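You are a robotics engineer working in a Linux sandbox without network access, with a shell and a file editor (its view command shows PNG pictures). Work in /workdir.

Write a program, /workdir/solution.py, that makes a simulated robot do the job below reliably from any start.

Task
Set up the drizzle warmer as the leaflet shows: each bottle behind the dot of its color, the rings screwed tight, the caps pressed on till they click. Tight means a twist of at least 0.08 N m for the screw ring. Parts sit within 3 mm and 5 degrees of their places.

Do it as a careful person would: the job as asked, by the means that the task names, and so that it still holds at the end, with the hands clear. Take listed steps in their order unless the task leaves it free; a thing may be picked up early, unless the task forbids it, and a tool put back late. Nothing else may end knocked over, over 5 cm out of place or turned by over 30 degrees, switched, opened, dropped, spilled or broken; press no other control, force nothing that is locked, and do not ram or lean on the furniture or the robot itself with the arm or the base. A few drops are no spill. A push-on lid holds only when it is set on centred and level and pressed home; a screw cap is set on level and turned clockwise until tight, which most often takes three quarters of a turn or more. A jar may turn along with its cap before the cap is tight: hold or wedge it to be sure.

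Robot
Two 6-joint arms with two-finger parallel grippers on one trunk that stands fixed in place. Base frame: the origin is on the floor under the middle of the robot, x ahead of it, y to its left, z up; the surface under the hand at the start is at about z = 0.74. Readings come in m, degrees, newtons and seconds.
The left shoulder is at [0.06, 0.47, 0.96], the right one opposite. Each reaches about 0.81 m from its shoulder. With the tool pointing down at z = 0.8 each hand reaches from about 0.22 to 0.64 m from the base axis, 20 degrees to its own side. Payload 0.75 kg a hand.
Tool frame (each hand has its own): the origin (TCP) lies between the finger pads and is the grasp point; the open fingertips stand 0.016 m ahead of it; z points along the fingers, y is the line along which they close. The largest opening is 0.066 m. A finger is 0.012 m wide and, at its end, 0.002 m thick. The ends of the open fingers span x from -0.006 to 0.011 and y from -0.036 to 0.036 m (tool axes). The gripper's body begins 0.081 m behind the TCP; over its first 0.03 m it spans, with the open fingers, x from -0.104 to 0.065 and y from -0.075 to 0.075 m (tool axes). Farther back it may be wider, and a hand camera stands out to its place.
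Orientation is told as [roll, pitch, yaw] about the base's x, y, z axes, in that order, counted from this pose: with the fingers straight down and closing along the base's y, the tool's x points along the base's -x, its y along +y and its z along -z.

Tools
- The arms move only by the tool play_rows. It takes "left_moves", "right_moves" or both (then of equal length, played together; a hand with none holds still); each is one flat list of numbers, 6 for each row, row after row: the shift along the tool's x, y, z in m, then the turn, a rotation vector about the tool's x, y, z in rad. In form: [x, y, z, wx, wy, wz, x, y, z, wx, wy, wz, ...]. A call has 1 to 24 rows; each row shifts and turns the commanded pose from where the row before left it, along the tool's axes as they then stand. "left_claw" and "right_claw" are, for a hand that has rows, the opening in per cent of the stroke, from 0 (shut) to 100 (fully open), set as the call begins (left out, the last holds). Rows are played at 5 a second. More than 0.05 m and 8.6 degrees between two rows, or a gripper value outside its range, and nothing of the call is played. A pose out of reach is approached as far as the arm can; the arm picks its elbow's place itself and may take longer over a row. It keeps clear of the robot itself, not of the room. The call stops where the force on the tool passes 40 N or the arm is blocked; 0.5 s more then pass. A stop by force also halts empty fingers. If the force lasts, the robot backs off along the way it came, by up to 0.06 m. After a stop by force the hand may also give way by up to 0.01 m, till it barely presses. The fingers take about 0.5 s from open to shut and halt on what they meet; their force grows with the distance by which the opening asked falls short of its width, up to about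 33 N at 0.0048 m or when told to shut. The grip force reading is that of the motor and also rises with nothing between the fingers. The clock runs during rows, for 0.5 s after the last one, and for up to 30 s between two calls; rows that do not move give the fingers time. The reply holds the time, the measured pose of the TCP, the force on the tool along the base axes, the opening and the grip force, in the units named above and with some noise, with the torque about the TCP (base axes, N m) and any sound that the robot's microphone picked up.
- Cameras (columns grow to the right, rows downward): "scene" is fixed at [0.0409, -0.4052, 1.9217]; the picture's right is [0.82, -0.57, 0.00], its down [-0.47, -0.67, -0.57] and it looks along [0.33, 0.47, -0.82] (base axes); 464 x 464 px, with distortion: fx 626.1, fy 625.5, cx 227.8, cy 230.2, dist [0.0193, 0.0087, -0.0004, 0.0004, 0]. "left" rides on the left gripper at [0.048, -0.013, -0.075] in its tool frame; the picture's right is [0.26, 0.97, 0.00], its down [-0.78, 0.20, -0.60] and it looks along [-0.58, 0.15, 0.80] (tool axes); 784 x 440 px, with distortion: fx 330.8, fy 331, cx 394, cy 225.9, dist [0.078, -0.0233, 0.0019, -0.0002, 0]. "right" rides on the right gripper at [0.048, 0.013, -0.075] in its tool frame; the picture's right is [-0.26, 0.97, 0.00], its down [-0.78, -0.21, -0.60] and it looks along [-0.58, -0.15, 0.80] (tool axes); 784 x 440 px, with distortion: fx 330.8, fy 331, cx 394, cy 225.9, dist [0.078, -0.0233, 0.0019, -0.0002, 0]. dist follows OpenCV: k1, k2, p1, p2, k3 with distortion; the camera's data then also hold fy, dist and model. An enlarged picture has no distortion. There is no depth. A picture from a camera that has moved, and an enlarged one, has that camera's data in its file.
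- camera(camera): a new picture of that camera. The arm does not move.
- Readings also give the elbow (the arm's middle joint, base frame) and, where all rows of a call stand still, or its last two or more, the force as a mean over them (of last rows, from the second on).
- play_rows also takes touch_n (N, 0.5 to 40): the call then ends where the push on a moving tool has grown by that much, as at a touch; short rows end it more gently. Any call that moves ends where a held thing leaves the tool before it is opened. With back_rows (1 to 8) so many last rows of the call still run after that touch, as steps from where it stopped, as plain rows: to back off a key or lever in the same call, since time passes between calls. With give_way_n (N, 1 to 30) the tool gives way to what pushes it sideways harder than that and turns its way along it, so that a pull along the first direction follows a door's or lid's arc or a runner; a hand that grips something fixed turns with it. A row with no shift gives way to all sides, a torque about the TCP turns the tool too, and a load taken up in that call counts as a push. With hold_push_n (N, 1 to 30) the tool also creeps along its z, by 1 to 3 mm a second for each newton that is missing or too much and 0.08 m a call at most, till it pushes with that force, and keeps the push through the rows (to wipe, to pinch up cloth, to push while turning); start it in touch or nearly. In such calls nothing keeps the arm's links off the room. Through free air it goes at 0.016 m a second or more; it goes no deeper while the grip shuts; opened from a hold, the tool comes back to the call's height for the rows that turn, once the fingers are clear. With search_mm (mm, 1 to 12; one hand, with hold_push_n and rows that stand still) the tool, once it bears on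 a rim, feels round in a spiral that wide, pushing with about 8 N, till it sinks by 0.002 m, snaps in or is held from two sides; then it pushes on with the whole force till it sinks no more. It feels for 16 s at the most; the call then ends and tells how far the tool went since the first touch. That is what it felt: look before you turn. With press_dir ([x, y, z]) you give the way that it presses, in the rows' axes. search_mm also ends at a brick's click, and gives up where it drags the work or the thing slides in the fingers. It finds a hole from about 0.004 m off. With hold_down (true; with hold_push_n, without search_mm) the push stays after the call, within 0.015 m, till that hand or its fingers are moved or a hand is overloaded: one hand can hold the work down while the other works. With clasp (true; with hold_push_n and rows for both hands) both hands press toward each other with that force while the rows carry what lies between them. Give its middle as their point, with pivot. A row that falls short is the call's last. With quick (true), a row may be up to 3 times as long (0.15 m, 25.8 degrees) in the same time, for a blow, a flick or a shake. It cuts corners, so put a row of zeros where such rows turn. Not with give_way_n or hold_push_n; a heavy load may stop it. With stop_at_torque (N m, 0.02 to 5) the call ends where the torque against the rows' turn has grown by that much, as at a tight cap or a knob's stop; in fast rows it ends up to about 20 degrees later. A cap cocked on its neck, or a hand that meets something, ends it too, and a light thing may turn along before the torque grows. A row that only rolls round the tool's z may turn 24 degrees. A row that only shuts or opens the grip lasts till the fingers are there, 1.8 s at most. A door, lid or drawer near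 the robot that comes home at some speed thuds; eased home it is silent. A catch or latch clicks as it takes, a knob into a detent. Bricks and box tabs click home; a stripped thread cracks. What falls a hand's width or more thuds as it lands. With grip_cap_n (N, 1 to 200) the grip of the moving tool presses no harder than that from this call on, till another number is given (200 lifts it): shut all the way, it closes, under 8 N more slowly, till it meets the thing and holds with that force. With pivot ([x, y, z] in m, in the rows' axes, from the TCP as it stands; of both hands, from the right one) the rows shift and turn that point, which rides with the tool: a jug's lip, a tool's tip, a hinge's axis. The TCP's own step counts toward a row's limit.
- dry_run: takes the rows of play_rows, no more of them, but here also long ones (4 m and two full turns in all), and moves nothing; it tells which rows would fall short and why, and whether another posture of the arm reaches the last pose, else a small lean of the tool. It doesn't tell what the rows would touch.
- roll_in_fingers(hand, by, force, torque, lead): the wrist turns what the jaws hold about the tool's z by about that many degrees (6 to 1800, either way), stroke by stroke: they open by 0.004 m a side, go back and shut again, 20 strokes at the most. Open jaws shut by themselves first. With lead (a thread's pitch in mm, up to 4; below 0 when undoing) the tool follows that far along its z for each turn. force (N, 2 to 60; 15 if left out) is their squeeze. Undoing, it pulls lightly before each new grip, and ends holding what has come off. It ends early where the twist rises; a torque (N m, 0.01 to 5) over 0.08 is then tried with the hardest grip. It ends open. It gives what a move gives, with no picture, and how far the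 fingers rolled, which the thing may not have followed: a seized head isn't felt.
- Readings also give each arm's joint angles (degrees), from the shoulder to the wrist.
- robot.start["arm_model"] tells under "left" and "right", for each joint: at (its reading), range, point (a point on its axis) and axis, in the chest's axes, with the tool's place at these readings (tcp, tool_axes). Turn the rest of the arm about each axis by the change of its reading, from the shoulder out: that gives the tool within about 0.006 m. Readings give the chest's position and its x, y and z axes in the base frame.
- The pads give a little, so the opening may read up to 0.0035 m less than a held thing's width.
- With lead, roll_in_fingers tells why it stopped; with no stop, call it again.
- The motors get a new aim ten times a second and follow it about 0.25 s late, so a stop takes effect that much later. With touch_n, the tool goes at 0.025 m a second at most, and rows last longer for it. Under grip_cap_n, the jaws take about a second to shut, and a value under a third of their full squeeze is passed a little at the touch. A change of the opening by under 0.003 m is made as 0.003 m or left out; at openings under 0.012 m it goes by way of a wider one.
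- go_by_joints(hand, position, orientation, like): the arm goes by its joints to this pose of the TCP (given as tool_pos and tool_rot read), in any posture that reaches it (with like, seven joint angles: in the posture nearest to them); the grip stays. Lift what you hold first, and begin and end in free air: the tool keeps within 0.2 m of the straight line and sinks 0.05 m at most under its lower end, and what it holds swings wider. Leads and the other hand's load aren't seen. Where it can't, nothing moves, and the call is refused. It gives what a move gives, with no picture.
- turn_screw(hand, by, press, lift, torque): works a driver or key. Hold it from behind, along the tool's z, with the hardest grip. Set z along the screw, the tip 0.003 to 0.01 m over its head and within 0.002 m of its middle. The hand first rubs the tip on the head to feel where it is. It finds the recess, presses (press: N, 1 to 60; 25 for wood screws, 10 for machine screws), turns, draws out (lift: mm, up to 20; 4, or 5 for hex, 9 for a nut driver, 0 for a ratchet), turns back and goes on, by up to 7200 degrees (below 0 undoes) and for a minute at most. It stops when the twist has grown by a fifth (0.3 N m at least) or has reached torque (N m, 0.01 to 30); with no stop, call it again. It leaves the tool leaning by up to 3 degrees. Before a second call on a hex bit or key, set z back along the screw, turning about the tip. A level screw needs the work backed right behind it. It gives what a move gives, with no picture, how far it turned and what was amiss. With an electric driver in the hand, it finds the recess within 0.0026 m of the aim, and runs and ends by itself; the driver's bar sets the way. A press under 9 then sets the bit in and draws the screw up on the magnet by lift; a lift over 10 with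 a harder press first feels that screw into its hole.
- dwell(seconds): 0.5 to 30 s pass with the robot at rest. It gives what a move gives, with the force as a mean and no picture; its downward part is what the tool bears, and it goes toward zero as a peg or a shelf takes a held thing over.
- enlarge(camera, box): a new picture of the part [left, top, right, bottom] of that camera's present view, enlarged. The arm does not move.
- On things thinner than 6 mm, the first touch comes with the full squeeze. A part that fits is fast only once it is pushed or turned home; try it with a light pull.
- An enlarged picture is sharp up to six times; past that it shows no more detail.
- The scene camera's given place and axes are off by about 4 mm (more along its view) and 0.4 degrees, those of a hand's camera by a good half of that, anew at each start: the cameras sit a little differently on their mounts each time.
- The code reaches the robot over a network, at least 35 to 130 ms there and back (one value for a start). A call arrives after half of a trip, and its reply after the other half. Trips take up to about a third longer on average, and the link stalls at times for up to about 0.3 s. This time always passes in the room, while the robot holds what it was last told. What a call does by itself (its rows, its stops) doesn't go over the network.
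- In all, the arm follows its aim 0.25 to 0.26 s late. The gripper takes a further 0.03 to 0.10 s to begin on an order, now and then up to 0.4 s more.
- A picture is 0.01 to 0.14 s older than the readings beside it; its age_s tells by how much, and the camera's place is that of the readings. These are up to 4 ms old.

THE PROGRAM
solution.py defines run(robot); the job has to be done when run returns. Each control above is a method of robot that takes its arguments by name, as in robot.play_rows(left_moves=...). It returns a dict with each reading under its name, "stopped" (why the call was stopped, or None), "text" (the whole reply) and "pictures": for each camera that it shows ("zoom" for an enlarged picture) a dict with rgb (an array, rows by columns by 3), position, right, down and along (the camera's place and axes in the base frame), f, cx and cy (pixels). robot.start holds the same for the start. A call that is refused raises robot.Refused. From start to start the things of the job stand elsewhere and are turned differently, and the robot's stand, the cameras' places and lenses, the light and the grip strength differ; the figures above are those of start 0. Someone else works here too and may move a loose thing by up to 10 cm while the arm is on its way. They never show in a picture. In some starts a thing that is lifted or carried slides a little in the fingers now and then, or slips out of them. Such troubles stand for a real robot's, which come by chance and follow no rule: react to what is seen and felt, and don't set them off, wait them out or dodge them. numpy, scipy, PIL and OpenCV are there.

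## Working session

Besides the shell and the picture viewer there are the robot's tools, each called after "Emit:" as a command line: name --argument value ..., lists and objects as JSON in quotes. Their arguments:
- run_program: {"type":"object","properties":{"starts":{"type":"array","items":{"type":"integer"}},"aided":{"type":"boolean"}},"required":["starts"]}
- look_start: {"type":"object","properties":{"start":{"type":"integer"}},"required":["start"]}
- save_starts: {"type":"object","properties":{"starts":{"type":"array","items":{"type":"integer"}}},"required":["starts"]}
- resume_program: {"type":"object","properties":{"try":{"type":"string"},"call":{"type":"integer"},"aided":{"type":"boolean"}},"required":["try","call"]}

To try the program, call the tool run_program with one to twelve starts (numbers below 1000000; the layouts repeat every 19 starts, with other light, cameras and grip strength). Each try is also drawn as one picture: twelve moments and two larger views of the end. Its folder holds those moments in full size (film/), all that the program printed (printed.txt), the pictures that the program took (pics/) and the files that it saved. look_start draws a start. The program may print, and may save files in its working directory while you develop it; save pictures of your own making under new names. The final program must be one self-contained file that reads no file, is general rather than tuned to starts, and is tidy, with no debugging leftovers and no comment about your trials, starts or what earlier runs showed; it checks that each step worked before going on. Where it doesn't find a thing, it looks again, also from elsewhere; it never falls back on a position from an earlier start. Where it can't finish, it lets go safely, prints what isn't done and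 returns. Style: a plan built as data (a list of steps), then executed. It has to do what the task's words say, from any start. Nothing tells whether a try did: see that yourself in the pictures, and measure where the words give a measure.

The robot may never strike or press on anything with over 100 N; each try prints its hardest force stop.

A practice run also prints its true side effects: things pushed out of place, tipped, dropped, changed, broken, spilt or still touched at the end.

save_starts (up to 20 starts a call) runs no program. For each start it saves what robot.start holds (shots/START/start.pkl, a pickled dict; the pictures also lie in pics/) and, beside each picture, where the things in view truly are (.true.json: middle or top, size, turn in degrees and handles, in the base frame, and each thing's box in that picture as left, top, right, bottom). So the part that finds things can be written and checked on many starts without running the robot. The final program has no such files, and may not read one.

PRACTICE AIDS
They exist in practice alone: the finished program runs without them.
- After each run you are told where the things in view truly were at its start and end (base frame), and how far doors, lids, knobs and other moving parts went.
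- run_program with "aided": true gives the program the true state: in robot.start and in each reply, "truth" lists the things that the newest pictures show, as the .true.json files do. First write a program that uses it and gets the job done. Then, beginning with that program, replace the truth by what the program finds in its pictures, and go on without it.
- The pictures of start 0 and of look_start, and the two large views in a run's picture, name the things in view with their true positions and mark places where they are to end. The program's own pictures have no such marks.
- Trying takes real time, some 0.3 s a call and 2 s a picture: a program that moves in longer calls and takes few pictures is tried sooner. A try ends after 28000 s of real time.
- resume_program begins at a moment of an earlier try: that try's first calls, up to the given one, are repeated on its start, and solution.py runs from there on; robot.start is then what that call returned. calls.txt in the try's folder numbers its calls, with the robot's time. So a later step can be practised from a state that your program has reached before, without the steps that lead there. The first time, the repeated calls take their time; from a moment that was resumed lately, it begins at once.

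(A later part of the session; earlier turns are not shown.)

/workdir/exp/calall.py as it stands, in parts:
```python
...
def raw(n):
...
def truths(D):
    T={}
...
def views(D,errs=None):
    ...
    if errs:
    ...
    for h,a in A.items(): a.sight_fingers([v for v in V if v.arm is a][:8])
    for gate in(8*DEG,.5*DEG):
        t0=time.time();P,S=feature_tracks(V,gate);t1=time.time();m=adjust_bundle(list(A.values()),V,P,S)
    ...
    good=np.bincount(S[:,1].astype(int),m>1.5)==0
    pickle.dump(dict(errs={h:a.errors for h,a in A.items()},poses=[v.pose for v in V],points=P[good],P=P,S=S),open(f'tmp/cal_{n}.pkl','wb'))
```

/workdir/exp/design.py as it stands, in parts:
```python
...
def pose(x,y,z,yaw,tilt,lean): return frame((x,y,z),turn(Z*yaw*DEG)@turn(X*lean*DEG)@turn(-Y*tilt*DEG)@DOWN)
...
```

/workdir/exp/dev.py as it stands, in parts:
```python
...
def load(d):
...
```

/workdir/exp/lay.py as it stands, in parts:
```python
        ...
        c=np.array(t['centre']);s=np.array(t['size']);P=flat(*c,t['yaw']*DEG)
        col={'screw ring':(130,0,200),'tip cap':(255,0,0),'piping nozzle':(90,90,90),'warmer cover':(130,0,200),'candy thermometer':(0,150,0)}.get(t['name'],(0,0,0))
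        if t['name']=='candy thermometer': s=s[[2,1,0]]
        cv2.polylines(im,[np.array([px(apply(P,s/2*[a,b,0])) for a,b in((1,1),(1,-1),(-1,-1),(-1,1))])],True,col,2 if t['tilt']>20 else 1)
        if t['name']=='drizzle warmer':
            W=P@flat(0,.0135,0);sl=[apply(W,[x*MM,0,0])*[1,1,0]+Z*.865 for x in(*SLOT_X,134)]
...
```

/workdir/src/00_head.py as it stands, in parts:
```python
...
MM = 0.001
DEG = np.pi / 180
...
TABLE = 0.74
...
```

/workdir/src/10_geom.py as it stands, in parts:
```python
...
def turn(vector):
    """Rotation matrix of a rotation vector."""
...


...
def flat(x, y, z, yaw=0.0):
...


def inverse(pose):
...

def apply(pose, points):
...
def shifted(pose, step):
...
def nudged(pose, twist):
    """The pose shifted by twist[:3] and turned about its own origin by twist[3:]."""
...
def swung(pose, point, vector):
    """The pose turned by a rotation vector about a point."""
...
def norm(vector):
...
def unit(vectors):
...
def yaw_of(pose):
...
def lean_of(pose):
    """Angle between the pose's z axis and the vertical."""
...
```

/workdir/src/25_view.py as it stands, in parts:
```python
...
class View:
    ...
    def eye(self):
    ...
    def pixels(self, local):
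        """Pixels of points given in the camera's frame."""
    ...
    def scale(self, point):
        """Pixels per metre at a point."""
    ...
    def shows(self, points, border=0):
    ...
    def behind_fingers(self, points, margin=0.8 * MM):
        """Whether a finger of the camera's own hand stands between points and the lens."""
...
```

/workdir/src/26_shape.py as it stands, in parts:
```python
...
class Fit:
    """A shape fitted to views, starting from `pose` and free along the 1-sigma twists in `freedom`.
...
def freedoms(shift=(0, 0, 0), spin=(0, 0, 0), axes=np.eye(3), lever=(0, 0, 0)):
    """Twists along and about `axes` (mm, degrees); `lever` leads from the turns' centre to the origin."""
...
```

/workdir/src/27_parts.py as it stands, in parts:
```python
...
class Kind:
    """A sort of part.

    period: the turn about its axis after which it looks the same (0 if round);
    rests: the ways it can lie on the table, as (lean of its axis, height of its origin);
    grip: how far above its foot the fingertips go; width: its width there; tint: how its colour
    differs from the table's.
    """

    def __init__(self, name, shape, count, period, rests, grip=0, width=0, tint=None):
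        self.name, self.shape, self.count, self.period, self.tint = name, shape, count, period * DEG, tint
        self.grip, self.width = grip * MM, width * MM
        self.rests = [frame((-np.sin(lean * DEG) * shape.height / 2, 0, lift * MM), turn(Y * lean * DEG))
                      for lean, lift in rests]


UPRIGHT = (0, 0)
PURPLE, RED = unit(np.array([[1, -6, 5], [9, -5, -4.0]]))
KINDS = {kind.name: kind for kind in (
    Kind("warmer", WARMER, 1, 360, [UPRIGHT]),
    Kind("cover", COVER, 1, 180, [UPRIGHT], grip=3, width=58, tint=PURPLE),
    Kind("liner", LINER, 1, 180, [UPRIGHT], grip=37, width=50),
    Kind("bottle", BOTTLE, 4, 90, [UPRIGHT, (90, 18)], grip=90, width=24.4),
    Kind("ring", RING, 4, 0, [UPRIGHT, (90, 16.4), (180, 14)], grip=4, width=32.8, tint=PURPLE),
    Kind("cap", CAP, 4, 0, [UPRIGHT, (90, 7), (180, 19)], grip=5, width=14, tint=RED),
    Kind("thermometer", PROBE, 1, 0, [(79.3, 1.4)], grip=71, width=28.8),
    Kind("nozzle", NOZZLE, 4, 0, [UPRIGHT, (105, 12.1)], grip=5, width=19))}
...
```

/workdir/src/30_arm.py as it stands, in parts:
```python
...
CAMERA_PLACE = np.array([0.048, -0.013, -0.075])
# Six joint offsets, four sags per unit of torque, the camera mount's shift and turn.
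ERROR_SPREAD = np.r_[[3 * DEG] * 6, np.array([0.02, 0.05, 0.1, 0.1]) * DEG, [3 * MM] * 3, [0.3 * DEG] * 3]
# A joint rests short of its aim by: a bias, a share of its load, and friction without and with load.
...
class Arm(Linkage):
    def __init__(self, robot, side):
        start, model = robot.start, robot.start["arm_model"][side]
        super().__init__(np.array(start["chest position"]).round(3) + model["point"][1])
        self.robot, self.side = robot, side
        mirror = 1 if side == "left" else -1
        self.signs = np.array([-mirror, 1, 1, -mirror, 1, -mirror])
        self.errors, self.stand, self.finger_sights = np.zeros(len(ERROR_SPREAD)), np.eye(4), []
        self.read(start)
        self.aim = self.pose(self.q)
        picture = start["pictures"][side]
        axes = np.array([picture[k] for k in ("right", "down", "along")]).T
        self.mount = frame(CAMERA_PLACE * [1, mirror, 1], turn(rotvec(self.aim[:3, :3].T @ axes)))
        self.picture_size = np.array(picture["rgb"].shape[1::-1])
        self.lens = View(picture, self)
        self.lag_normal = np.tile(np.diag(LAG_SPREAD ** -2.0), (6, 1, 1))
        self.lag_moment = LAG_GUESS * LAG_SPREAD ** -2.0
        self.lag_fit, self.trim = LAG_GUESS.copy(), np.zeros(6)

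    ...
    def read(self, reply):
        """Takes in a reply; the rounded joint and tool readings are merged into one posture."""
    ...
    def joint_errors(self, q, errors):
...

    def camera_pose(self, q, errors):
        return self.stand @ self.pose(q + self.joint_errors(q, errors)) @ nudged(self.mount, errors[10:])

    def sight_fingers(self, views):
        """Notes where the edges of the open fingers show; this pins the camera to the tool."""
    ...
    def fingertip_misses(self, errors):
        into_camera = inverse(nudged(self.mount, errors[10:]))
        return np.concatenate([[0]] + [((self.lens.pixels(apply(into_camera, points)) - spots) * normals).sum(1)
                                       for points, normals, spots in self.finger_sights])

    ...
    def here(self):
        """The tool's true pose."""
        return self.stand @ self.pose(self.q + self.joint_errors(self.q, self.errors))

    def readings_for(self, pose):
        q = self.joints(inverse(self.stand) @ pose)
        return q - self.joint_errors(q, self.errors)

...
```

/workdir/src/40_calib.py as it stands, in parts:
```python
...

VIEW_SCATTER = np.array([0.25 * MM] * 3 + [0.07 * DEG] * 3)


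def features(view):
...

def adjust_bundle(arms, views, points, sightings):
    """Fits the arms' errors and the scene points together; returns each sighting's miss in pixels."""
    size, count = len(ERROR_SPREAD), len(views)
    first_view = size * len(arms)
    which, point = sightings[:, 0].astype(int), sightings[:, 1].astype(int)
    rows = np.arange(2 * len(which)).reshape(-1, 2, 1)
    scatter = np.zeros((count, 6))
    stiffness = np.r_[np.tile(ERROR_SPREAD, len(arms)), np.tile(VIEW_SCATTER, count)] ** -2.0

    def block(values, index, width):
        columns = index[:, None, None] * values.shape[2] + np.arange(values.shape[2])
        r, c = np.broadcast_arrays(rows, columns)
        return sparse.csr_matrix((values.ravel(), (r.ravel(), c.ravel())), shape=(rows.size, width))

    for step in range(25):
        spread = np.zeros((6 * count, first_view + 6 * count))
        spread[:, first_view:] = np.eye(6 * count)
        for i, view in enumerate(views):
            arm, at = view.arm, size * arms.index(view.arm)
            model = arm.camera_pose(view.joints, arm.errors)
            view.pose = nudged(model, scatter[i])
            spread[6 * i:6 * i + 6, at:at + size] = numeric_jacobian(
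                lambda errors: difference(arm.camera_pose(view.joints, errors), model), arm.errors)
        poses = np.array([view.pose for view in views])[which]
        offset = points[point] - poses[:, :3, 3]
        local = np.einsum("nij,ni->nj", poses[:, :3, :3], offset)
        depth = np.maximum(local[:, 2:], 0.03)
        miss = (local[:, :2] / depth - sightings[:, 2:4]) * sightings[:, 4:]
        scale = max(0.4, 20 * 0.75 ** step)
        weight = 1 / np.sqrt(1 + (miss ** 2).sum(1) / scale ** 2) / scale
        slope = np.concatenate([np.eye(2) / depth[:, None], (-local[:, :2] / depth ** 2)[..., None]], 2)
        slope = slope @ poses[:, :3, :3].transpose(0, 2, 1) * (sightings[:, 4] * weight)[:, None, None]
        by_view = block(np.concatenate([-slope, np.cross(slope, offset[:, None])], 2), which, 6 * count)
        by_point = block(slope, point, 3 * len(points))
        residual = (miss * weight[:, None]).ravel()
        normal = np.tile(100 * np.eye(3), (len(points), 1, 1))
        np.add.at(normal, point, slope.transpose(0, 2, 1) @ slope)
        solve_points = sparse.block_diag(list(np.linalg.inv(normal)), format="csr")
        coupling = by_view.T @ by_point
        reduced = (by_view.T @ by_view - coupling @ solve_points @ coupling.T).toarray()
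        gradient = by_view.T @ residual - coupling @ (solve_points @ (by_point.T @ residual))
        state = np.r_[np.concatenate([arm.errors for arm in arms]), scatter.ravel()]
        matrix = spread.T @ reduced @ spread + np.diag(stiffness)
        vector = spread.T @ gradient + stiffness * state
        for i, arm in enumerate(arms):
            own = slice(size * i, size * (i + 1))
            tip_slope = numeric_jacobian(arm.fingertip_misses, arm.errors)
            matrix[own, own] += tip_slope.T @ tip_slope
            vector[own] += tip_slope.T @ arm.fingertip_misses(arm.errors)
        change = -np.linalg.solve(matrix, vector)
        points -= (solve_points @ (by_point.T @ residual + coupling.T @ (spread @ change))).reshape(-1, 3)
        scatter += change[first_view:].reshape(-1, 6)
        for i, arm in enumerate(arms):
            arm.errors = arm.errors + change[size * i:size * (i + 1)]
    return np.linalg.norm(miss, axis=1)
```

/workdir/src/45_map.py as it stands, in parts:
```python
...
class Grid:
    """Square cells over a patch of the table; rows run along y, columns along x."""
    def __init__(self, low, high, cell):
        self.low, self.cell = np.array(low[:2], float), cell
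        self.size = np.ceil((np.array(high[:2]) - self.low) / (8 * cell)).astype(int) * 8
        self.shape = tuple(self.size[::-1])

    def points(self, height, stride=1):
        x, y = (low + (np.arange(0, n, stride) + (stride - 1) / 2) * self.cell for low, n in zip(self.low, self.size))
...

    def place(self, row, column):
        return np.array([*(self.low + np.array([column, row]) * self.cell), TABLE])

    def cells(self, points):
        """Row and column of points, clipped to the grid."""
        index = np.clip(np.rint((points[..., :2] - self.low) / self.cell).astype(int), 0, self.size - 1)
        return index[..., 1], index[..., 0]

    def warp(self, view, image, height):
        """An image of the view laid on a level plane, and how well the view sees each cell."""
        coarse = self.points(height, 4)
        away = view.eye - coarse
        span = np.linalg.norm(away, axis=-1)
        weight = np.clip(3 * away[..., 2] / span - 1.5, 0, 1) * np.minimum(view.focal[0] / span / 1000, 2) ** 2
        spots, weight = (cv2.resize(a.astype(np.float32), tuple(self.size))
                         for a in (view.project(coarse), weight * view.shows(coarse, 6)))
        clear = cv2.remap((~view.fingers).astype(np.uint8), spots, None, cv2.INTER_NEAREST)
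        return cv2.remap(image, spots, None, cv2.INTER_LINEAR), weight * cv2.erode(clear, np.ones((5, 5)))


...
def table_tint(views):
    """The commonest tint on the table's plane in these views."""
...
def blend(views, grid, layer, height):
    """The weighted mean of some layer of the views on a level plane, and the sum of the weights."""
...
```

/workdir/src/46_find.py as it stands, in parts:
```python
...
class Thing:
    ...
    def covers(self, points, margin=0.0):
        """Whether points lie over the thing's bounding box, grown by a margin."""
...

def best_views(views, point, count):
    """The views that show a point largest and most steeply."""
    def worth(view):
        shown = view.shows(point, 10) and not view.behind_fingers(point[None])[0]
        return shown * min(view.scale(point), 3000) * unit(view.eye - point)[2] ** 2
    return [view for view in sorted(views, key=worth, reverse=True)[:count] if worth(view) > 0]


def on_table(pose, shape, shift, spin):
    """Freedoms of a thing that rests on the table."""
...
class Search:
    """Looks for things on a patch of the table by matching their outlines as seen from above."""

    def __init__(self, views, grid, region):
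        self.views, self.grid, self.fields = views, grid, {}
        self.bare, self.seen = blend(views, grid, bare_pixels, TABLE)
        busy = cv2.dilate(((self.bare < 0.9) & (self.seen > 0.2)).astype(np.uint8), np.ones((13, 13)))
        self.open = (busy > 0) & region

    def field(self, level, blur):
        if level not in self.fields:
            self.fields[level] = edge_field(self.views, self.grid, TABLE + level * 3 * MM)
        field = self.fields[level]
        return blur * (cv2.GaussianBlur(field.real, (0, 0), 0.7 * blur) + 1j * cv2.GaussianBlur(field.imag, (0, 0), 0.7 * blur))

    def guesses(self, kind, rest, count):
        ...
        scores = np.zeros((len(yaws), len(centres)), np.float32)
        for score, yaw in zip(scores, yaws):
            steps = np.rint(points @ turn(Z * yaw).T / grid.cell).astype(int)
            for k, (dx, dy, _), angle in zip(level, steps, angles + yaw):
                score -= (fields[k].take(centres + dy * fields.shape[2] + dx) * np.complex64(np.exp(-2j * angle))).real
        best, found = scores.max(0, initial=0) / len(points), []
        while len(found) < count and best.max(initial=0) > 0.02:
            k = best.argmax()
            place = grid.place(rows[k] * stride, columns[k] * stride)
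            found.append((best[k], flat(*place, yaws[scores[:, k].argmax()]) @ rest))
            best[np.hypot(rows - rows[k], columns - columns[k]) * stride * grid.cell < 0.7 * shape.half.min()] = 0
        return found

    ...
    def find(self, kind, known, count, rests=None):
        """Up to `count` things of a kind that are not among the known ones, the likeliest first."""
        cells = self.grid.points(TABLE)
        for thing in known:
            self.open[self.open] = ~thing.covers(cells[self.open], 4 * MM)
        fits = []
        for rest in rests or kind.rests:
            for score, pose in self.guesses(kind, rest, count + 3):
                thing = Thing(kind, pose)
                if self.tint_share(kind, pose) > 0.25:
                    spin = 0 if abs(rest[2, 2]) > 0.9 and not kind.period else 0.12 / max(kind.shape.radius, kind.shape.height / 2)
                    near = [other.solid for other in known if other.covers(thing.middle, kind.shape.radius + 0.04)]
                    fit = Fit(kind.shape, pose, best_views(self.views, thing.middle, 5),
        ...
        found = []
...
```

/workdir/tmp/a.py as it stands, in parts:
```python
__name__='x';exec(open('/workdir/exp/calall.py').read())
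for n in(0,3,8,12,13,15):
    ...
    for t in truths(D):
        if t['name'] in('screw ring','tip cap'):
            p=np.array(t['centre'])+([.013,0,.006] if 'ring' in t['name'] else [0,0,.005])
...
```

```bash
cd /workdir && python - <<'E'
s=open('src/30_arm.py').read()
s=s.replace('''# Six joint offsets, four sags per unit of torque, the camera mount's shift and turn.
ERROR_SPREAD = np.r_[[3 * DEG] * 6, np.array([0.02, 0.05, 0.1, 0.1]) * DEG, [3 * MM] * 3, [0.3 * DEG] * 3]''','''# Six joint offsets, four sags per unit of torque, then shift and turn of the camera and of the arm's foot.
ERROR_SPREAD = np.r_[[3 * DEG] * 6, np.array([0.02, 0.05, 0.1, 0.1]) * DEG,
                     [3 * MM] * 3, [0.3 * DEG] * 3, [2 * MM] * 3, [0.2 * DEG] * 3]''')
s=s.replace("self.errors, self.stand, self.finger_sights = np.zeros(len(ERROR_SPREAD)), np.eye(4), []","self.errors, self.finger_sights, self.table_tint = np.zeros(len(ERROR_SPREAD)), [], None")
s=s.replace('''    def camera_pose(self, q, errors):
        return self.stand @ self.pose(q + self.joint_errors(q, errors)) @ nudged(self.mount, errors[10:])
''','''    def stand(self, errors):
        return shifted(swung(np.eye(4), self.shoulder, errors[19:]), errors[16:19])

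    def tool_pose(self, q, errors):
        return self.stand(errors) @ self.pose(q + self.joint_errors(q, errors))

    def camera_pose(self, q, errors):
        return self.tool_pose(q, errors) @ nudged(self.mount, errors[10:16])
''')
s=s.replace("inverse(nudged(self.mount, errors[10:]))","inverse(nudged(self.mount, errors[10:16]))")
s=s.replace("return self.stand @ self.pose(self.q + self.joint_errors(self.q, self.errors))","return self.tool_pose(self.q, self.errors)").replace("inverse(self.stand) @ pose","inverse(self.stand(self.errors)) @ pose")
open('src/30_arm.py','w').write(s)
s=open('src/40_calib.py').read()
s=s.replace('''def adjust_bundle(arms, views, points, sightings):
    """Fits the arms' errors and the scene points together; returns each sighting's miss in pixels."""''','''def adjust_bundle(arms, views, points, sightings, heights=(), slack=1.0):
    """Fits the arms' errors and the scene points together; returns each sighting's miss in pixels.

    The last points have known `heights`; `slack` is how many pixels off the sightings may be at first.
    """''')
s=s.replace("    for step in range(25):","    for scale in np.geomspace(slack, 0.4, int(4 * np.log(slack / 0.4))).tolist() + [0.4] * 5:").replace("        scale = max(0.4, 20 * 0.75 ** step)\n","")
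s=s.replace("            view.pose = nudged(model, scatter[i])\n","            view.pose, view.tool = nudged(model, scatter[i]), arm.tool_pose(view.joints, arm.errors)\n")
s=s.replace('''        solve_points = sparse''','''        pull = (by_point.T @ residual).reshape(-1, 3)
        normal[known, 2, 2] += HEIGHT_SCATTER ** -2
        pull[known, 2] += (points[known, 2] - heights) * HEIGHT_SCATTER ** -2
        solve_points = sparse''')
s=s.replace("(solve_points @ (by_point.T @ residual))","(solve_points @ pull.ravel())").replace("(solve_points @ (by_point.T @ residual + coupling.T","(solve_points @ (pull.ravel() + coupling.T")
s=s.replace("    scatter = np.zeros((count, 6))\n","    scatter, known = np.zeros((count, 6)), slice(len(points) - len(heights), None)\n")
s=s.replace("[0.07 * DEG] * 3)\n","[0.07 * DEG] * 3)\nHEIGHT_SCATTER = 0.25 * MM\n")
s+='''

def landmark_tracks(things, views):
    """Like feature_tracks, for marks on things whose shape is known."""
    points, sightings = [], []
    for thing in things:
        shape, marks = thing.kind.shape, apply(thing.pose, np.array(thing.kind.marks) * MM)
        lean = 0.3 * (shape.radius > 0.1)
        freedom = freedoms((2, 2, 8 * lean), (lean, lean, 1 if thing.kind.period else 0))
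        rows = []
        for view in best_views(views, thing.middle, 12, steep=0.6):
            fit = Fit(shape, thing.pose, [view], freedom, [t.solid for t in things if t is not thing and
                                                           t.covers(thing.middle, 0.1)], coarse=False)
            if fit.support > 0.5 and fit.share > 0.5:
                places = apply(fit.pose, np.array(thing.kind.marks) * MM)
                local = apply(inverse(view.pose), places)
                rows += [(views.index(view), len(points) + k, *(local[k, :2] / local[k, 2]), 1.5 * view.focal[0])
                         for k in np.nonzero(view.shows(places) & ~view.behind_fingers(places))[0]]
        points += list(marks)
        sightings += rows
    return np.array(points).reshape(-1, 3), np.array(sightings).reshape(-1, 5)
'''
open('src/40_calib.py','w').write(s)
s=open('src/27_parts.py').read()
s=s.replace('''def __init__(self, name, shape, count, period, rests, grip=0, width=0, tint=None):''','''def __init__(self, name, shape, count, period, rests, grip=0, width=0, tint=None, marks=()):''')
s=s.replace("self.grip, self.width = grip * MM, width * MM","self.grip, self.width, self.marks = grip * MM, width * MM, marks").replace("differs from the table's.","differs from the table's; marks: points on it (mm) that help to calibrate the arms.")
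s=s.replace('''360, [UPRIGHT]),''','''360, [UPRIGHT], marks=[(x, y, 50) for x in (-100, 100) for y in (-46, 26)]),''').replace("width=58, tint=PURPLE","width=58, tint=PURPLE, marks=[(-84, 0, 12), (84, 0, 12)]").replace("width=24.4)","width=24.4, marks=[(0, 0, 85)])").replace("width=32.8, tint=PURPLE","width=32.8, tint=PURPLE,\n         marks=[(0, 0, 11)]")
open('src/27_parts.py','w').write(s)
s=open('src/46_find.py').read()
s=s.replace('''def best_views(views, point, count):''','''def best_views(views, point, count, steep=0.0):''').replace('''        return shown * min(view.scale(point), 3000) * unit(view.eye - point)[2] ** 2''','''        rise = unit(view.eye - point)[2]
        return shown * (rise > steep) * min(view.scale(point), 3000) * rise ** 2''')
a=s.index("    def __init__(self, views, grid, region)");b=s.index("    def field(")
s=s[:a]+'''    def __init__(self, views, grid):
        self.views, self.grid, self.fields = views, grid, {}
        self.bare, self.seen = blend(views, grid, bare_pixels, TABLE)
        self.open = grid.grown((self.bare < 0.9) & (self.seen > 0.2), 8 * MM)
        self.ruled_out = np.zeros(grid.shape, bool)

    def rule_out(self, cells):
        self.ruled_out |= cells
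        self.open &= ~cells

'''+s[b:]
s=s.replace("        field = self.fields[level]\n","        field = self.fields[level] * ~self.ruled_out\n")
s=s.replace('''        cells = self.grid.points(TABLE)
        for thing in known:
            self.open[self.open] = ~thing.covers(cells[self.open], 4 * MM)
''','''        for thing in known:
            self.rule_out(self.grid.under(thing, 4 * MM))
''').replace("count + 3)","count + (3 if kind.tint is not None or kind.shape.radius > 0.1 else 8))")
open('src/46_find.py','w').write(s)
s=open('src/45_map.py').read()
s=s.replace('''    def warp(self''','''    def under(self, thing, margin):
        """Mask of the cells that a thing covers."""
        reach = thing.kind.shape.radius + thing.kind.shape.height / 2 + margin
        (top, bottom), (left, right) = self.cells(thing.middle + np.array([[-reach], [reach]]))
        mask, window = np.zeros(self.shape, bool), np.s_[top:bottom + 1, left:right + 1]
        mask[window] = thing.covers(self.floor[window], margin)
        return mask

    def grown(self, mask, margin):
        """A mask grown by a margin, or shrunk by a negative one."""
        if margin < 0:
            return ~self.grown(~mask, -margin)
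        return cv2.distanceTransform((~mask).astype(np.uint8), cv2.DIST_L2, 5) * self.cell <= margin

    def warp(self''').replace("        self.shape = tuple(self.size[::-1])\n","        self.shape = tuple(self.size[::-1])\n        self.floor = self.points(TABLE)\n")
a=s.index("    def place(self");b=s.index("    def cells(");s=s[:a]+s[b:]
open('src/45_map.py','w').write(s)
s=open('src/46_find.py').read()
s=s.replace("grid.place(rows[k] * stride, columns[k] * stride)","grid.floor[rows[k] * stride, columns[k] * stride]")
open('src/46_find.py','w').write(s)
s=open('exp/calall.py').read()
s=s.replace("for gate in(8*DEG,.5*DEG):","for gate,slack in((8*DEG,20),(.5*DEG,2)):").replace("V,P,S)\n        cnt","V,P,S,slack=slack)\n        cnt")
open('exp/calall.py','w').write(s)
E
cat > exp/t_find.py <<'E'
__name__='x';exec(open('/workdir/exp/calall.py').read())
NAMES={'warmer':'drizzle warmer','cover':'warmer cover','liner':'warmer liner','bottle':'bottle','ring':'screw ring','cap':'tip cap','thermometer':'candy thermometer','nozzle':'piping nozzle'}
def pair(t,T):
    c=[u for u in T if NAMES[t.kind.name] in u['name']]
    m=apply(t.pose,[0,-.0135,.025]) if t.kind.name=='warmer' else t.middle
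    u=min(c,key=lambda u:norm(u['centre']-m)) if c else None
    return m,(u if u and norm(u['centre']-m)<.009 else None)
def err(t,T):
    m,u=pair(t,T)
    return 'X' if u is None else '%.0f'%(norm((u['centre']-m)[:2])/MM)+('!' if abs(u['tilt']-lean_of(t.pose)/DEG)>20 else '')
def rigid(things,T):
    p=[(m,np.array(u['centre'])) for m,u in(pair(t,T) for t in things) if u];a=np.array([x[0][:2] for x in p]);b=np.array([x[1][:2] for x in p]);c=a-a.mean(0)
    J=np.vstack([np.c_[np.ones(len(a)),0*c[:,0],-c[:,1],c[:,0]],np.c_[0*c[:,0],np.ones(len(a)),c[:,0],c[:,1]]]);r=(a-b).T.ravel();x=np.linalg.lstsq(J,r)[0]
    return 'off %s yaw %.2f scale %.1f rms %.2f'%(x[:2]/MM,x[2]/DEG,x[3]*1000,np.std(r-J@x)/MM)
for n in map(int,sys.argv[1:]):
    D=raw(n);C=pickle.load(open(f'tmp/cal_{n}.pkl','rb'));A,V=views(D,C['errs']);T=truths(D);t0=time.time()
    for v,p in zip(V,C['poses']): v.pose=p
    for a in A.values(): a.table_tint=table_tint([v for v in V if v.arm is a]);a.sight_fingers([v for v in V if v.arm is a][:8])
    g=Grid((.16,-.36),(.8,.8),1.25*MM);S=Search(V,g);known=[];out=[]
    for k in KINDS.values():
        if k.name=='cap':
            r0=rigid(known,T);P2,S2=landmark_tracks([t for t in known if t.kind.marks],V);S2[:,1]+=len(C['P']);P=np.vstack([C['P'],P2]);z=P2[:,2]*0+[TABLE+m[2]*MM for t in known for m in t.kind.marks]
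            m=adjust_bundle(list(A.values()),V,P,np.vstack([C['S'],S2]),z,3)
            for t in known: t.pose=Fit(t.kind.shape,flat(*t.pose[:2,3],TABLE,yaw_of(t.pose)),best_views(V,t.middle,6),on_table(t.pose,t.kind.shape,3,1)).pose
            info='   %s -> %s dz %.2f n %d med %.2f'%(r0,rigid(known,T),np.std(P[-len(z):,2]-z)/MM,len(S2),np.median(m[-len(S2):]))
            info+='\n   '+' '.join(str(a.errors[16:]/np.r_[[MM]*3,[DEG]*3]) for a in A.values())
            S=Search(V,g);taken=np.any([g.under(t,.012) for t in known],0);S.rule_out(g.grown(g.grown((S.bare<.3)&~taken,-.028),.036))
        F=S.find(k,known,k.count,k.rests[:2 if k.name=='cap' else 1]);known+=F[:k.count]
        if k.name in('cap','thermometer','nozzle'): out.append(k.name[:3]+' '+' '.join(('|' if i==k.count else '')+'%s:%d/%d'%(err(t,T),t.dbg[0]*100,t.dbg[1]*100) for i,t in enumerate(F)))
    print(n,*out,'t%.0f'%(time.time()-t0));print(info,flush=True)
E
export OMP_NUM_THREADS=1 OPENBLAS_NUM_THREADS=1; (python exp/calall.py 0 2 4 6 8 10 12 14 16 18 > tmp/c0.txt & python exp/calall.py 1 3 5 7 9 11 13 15 17 > tmp/c1.txt; wait);  (python exp/t_find.py 0 2 4 6 > tmp/c0.txt & python exp/t_find.py 1 3 5 7 > tmp/c1.txt; wait); cat tmp/c0.txt tmp/c1.txt
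```

```text
0 cap 1:78/33 X:78/31 1:77/32 X:56/30 the 4:55/35 |X:43/27 noz 1:80/13 2:79/11 1:77/9 2:75/14 |X:32/8 t18
   off [-0.05  0.59] yaw -0.12 scale 0.6 rms 0.78 -> off [ 1.27  0.42] yaw -0.05 scale 1.7 rms 0.38 dz 0.12 n 105 med 0.23
   [-0.04 -0.93 -0.05  0.06 -0.16 -0.00] [ 0.04  0.92  1.25 -0.04 -0.24 -0.00]
2 cap X:80/30 6:78/35 7:77/32 X:55/28 the 6:77/39 |X:39/33 noz 6:83/11 7:76/11 6:76/12 X:51/8 |X:36/7 t18
   off [-6.15  1.56] yaw -0.09 scale 1.8 rms 0.61 -> off [-6.23  1.88] yaw 0.02 scale 2.0 rms 0.37 dz 0.08 n 102 med 0.18
   [-0.04  1.26 -0.57 -0.05  0.16 -0.00] [ 0.03 -1.26 -0.30  0.17 -0.02 -0.00]
4 cap X:79/38 4:77/31 X:77/35 5:54/24 the 6:77/46 |X:37/32 noz 2:74/12 3:73/10 5:66/10 6:62/8 |X:32/8 t19
   off [ 1.12 -2.64] yaw -0.52 scale 0.6 rms 0.41 -> off [ 1.13 -2.72] yaw -0.52 scale 1.4 rms 0.29 dz 0.09 n 102 med 0.20
   [-0.05 -0.14  0.57  0.03 -0.10 -0.00] [ 0.06  0.14 -0.36  0.07  0.20 -0.00]
6 cap X:80/36 5:79/33 5:79/32 X:47/23 the 5:82/43 |X:36/34 noz 5:87/11 5:84/11 5:82/11 5:78/10 |X:41/7 t19
   off [-4.31 -0.92] yaw 0.07 scale 0.6 rms 0.36 -> off [-4.57 -2.06] yaw 0.05 scale 0.2 rms 0.29 dz 0.04 n 105 med 0.15
   [ 0.06 -1.31 -0.31 -0.15  0.13  0.00] [-0.06  1.30  1.75 -0.19 -0.07  0.01]
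1 cap 2:80/36 X:80/37 2:79/34 X:58/27 the 0:72/32 |X:42/29 noz 2:82/12 2:80/10 1:76/10 1:76/10 |X:39/7 t18
   off [-0.81 -1.01] yaw 0.01 scale -0.5 rms 0.97 -> off [-0.22 -0.86] yaw -0.13 scale 1.9 rms 0.29 dz 0.08 n 85 med 0.23
   [-0.03 -1.16  1.06  0.20 -0.03 -0.00] [ 0.03  1.17  1.44 -0.22 -0.35 -0.00]
3 cap 2:80/33 3:79/36 X:76/36 X:53/30 the 3:74/46 |X:32/33 noz 2:80/13 2:80/12 3:78/10 2:77/11 |X:25/7 t18
   off [-2.86  1.22] yaw 0.06 scale 0.2 rms 0.45 -> off [-1.77  1.31] yaw 0.13 scale 0.0 rms 0.27 dz 0.12 n 99 med 0.20
   [-0.03 -2.90 -0.08  0.26 -0.29 -0.01] [ 0.03  2.90 -0.65 -0.07  0.05  0.00]
5 cap 3:81/31 4:78/36 X:77/33 X:59/29 the 0:73/38 |X:33/41 noz 3:80/10 3:78/9 4:67/9 3:48/8 |X:33/8 t20
   off [ 2.49  0.58] yaw 0.42 scale 0.4 rms 0.40 -> off [ 1.45  0.54] yaw 0.25 scale 2.0 rms 0.28 dz 0.08 n 102 med 0.16
   [ 0.01  0.12  0.54 -0.09  0.28  0.00] [-0.01 -0.12  0.02  0.15  0.23 -0.00]
7 cap 3:79/32 3:75/29 X:54/23 3!:51/16 the 4:80/38 |X:40/31 noz 3:77/11 4:77/10 3:72/12 7:49/12 |X:34/11 t19
   off [-3.12 -1.47] yaw 0.01 scale -1.3 rms 0.65 -> off [-3.15 -0.84] yaw 0.02 scale -0.8 rms 0.33 dz 0.06 n 100 med 0.23
   [ 0.00  0.71  0.21 -0.03 -0.10  0.00] [-0.00 -0.71 -0.84  0.13  0.18 -0.00]
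```

```bash
cd /workdir
cat exp/x_ring.py exp/x_noz.py | cut -c1-330; for r in 025 026; do cut -c1-170 runs/${r}_start0/printed.txt | grep -v settle | tail -22; done
```

```text
def one(reply,name,near):
    c=[t for t in reply.get('truth',[]) if name in t['name']]
    if not c: return '-'
    t=min(c,key=lambda t:norm(np.array(t['centre'][:2])-near[:2]));return '%s %d/%d'%(np.array(t['centre'])/MM,t['yaw'],t['tilt'])
def run(robot):
    L,R=begin(robot)
    p=np.array([.547,.3643,.853]);face=out(L,p)
    at=lambda a:hand_pose(p+Z*(.004+.0164),face+a*DEG)
    L.settle(at(60),shifted(at(60),Z*.015))
    def spin(a,n,**o):
        L.play([L.aim@frame(Z*0,turn(Z*a*DEG*(j+1)/n)) for j in range(n)],**o);r=L.reply
        print(round(L.q[5]/DEG),round((L.joints(L.aim)-L.q)[5]/DEG,2),r['left_wrist_torque'][2],r['left_grasp_force'],one(r,'ring',p),one(r,'pink',p),say(L).split('|')[2:])
    for f in (6,10,15):
        L.grip(0,f,rows=7);spin(20,3);spin(20,3);L.grip(.044,rows=2)
    L.grip(0,15,rows=7);spin(-4,2);spin(-4,2);spin(-3,2);L.grip(.044,rows=2);print(one(L.reply,'pink',p))
    L.move(shifted(at(0),Z*.06));snap('r2',L,p,3)
    # cap
    H=fetch(L,'cap',CAP,flat(.295,-.022,.7397),round_grasp(L,.005),.014,4,up=.96,spin=0,slack=.014)
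    B=flat(.547,.364,.7598);TIPS=Shape(*NOZZLE.lofts[1:])
    H,B=view_both(L,'c0',CAP,H,B,.135,face,(TIPS,.102),zoom=2.5)
    e=put_on(L,H,B,.135,face,.005);print(one(L.reply,'cap',p))
    for k in range(6): L.slide(-Z*3*MM);print(e(),L.reply['left_wrist_force'],one(L.reply,'cap',p),one(L.reply,'pink',p),say(L).split('|')[2:])
    letgo(L,.03);snap('c1',L,p+Z*.03,3)
def run(robot):
    L,R=begin(robot)
    for k,p in enumerate(((.311,.139),(.634,.34))):
        H=fetch(L,'nozzle',NOZZLE,flat(*p,.7397),round_grasp(L,.005,0),.019,3,up=.93,spin=0,slack=.014)
        B=bottle_at(k);face=out(L,B[:3,3])
        H,B=view_both(L,'n0',NOZZLE,H,B,.110,face,(NECK,0))
        e=put_on(L,H,B,.110,face,.007)
        L.slide(-Z*4*MM);print(e(),L.reply['left_wrist_force'],say(L)[60:]);letgo(L,.032);tru(L.reply,'nozzle')
    B=bottle_at(0);face=out(L,B[:3,3])
    H=fetch(L,'ring',RING,flat(.389,.142,.7397),round_grasp(L,.004),.033,3,up=.95,spin=0,slack=.014)
    H,B=view_both(L,'r0',RING,H,B,.135,face,(NOZZLE,.102),zoom=1.8)
    G=carry(L,H,B,.135,face);up=shifted(G,Z*.012);L.settle(shifted(G,Z*.002),up,H[:3,3]);L.drop(shifted(G,-Z*.028),up)
    e=lambda:((L.here@H)[:3,3]-B[:3,3])/MM
    print('ring',e())
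    for k in range(4): L.slide(-Z*3*MM);print(e(),L.reply['left_wrist_force'],say(L)[60:]);tru(L.reply,'ring')
    snap('r1',L)
0.0316 12.7 [ -11.13   34.15   75.17   -2.82   71.57 -140.05] [-1.36  0.64  2.98 -0.29 -0.33  0.06]
-101 0.61 0.03 [-0.95  0.67 -3.26] [547. 364. 866.] -73/0 [547. 364. 815.] -91/0 []
-61 0.42 0.05 [-0.57  0.56 -3.65] [547. 364. 866.] -113/0 [547. 364. 815.] -92/0 []
-21 0.53 0.09 [-0.78  0.47 -3.86] [547. 364. 865.] -153/0 [547. 364. 815.] -92/0 []
19 0.56 0.06 [-1.06  0.46 -4.04] [547. 364. 865.] 167/0 [547. 364. 815.] -93/0 []
59 0.81 0.06 [-1.25  0.56 -3.94] [547. 365. 865.] 127/0 [547. 365. 815.] -93/0 []
100 0.23 0.02 [-0.87  0.56 -4.15] [548. 365. 865.] 86/0 [547. 365. 815.] -94/0 []
139 0.53 0.05 [-1.16  0.47 -4.36] [547. 364. 865.] 47/0 [547. 365. 815.] -94/0 []
0.0316 12.9 [ -11.28   33.89   75.2    -2.81   71.24 -139.92] [0.52 0.74 0.86 0.07 0.1  0.34]
-101 0.32 0.01 [-1.06 -0.95 -0.95] [547. 365. 864.] 8/0 [547. 365. 815.] -94/0 []
-61 0.5 0.06 [-0.86 -0.64 -1.16] [549. 364. 864.] -32/0 [549. 364. 815.] -97/0 []
-21 0.53 0.06 [-0.75  0.36 -1.54] [549. 364. 864.] -72/0 [549. 364. 815.] -97/0 []
19 0.49 0.07 [-0.34  1.24 -1.94] [550. 364. 864.] -111/1 [549. 364. 815.] -97/0 []
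60 0.25 0.03 [-0.55  2.36 -1.94] [548. 364. 864.] -151/0 [548. 364. 815.] -97/0 []
100 0.12 -0.01 [-0.35  2.15 -2.23] [547. 364. 863.] 169/0 [547. 364. 815.] -97/0 []
140 0.29 0.02 [-0.04  1.13 -2.53] [547. 364. 863.] 129/0 [547. 364. 815.] -97/0 []
0.0324 12.6 [ -11.18   34.29   75.35   -2.8    71.07 -140.12] [-0.34  0.2   2.46 -0.16 -0.2   0.04]
-100 -0.06 -0.01 [-0.18  0.15 -2.67] [548. 364. 863.] 89/0 [547. 364. 815.] -97/0 []
-61 0.44 0.05 [-0.18  0.14 -2.96] [548. 364. 863.] 49/0 [548. 364. 815.] -97/0 []
-21 0.3 0.03 [ 0.09  0.33 -3.14] [548. 364. 862.] 9/0 [548. 364. 815.] -97/0 []
19 0.29 -0.02 [ 0.01  0.42 -3.33] [548. 364. 862.] -31/0 [548. 364. 815.] -97/0 []
60 0.09 -0.02 [-0.77  1.25 -3.34] [547. 365. 862.] -71/0 [547. 364. 815.] -97/0 []
99 0.48 0.07 [-0.56  1.34 -3.64] [547. 365. 862.] -110/0 [547. 364. 815.] -97/0 []
139 0.49 0.07 [-0.47  1.04 -3.84] [547. 365. 862.] -150/0 [547. 364. 815.] -97/0 []
0.032 12.3 [ -11.23   34.15   75.37   -2.78   70.91 -140.19] [0.43 0.05 1.36 0.03 0.01 0.02]
-101 0.38 0.05 [-0.47 -0.76 -1.65] [547. 364. 861.] 170/0 [547. 364. 815.] -97/0 []
-61 0.47 0.05 [-0.56 -0.56 -1.85] [548. 364. 861.] 130/1 [548. 364. 815.] -97/1 []
-21 0.21 -0.01 [-0.27 -0.17 -2.04] [549. 364. 861.] 90/1 [548. 364. 815.] -97/1 []
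19 0.46 0.03 [-0.77  0.35 -2.25] [548. 363. 861.] 50/1 [548. 364. 815.] -97/1 []
59 0.56 0.04 [-0.45  0.93 -2.62] [548. 363. 861.] 10/1 [548. 364. 815.] -97/1 []
99 0.55 0.03 [-0.16  1.33 -2.82] [547. 364. 860.] -30/0 [548. 364. 815.] -97/0 []
138 1.88 0.28 [-0.29  1.45 -2.95] [546. 364. 860.] -66/1 [546. 364. 815.] -98/1 []
```

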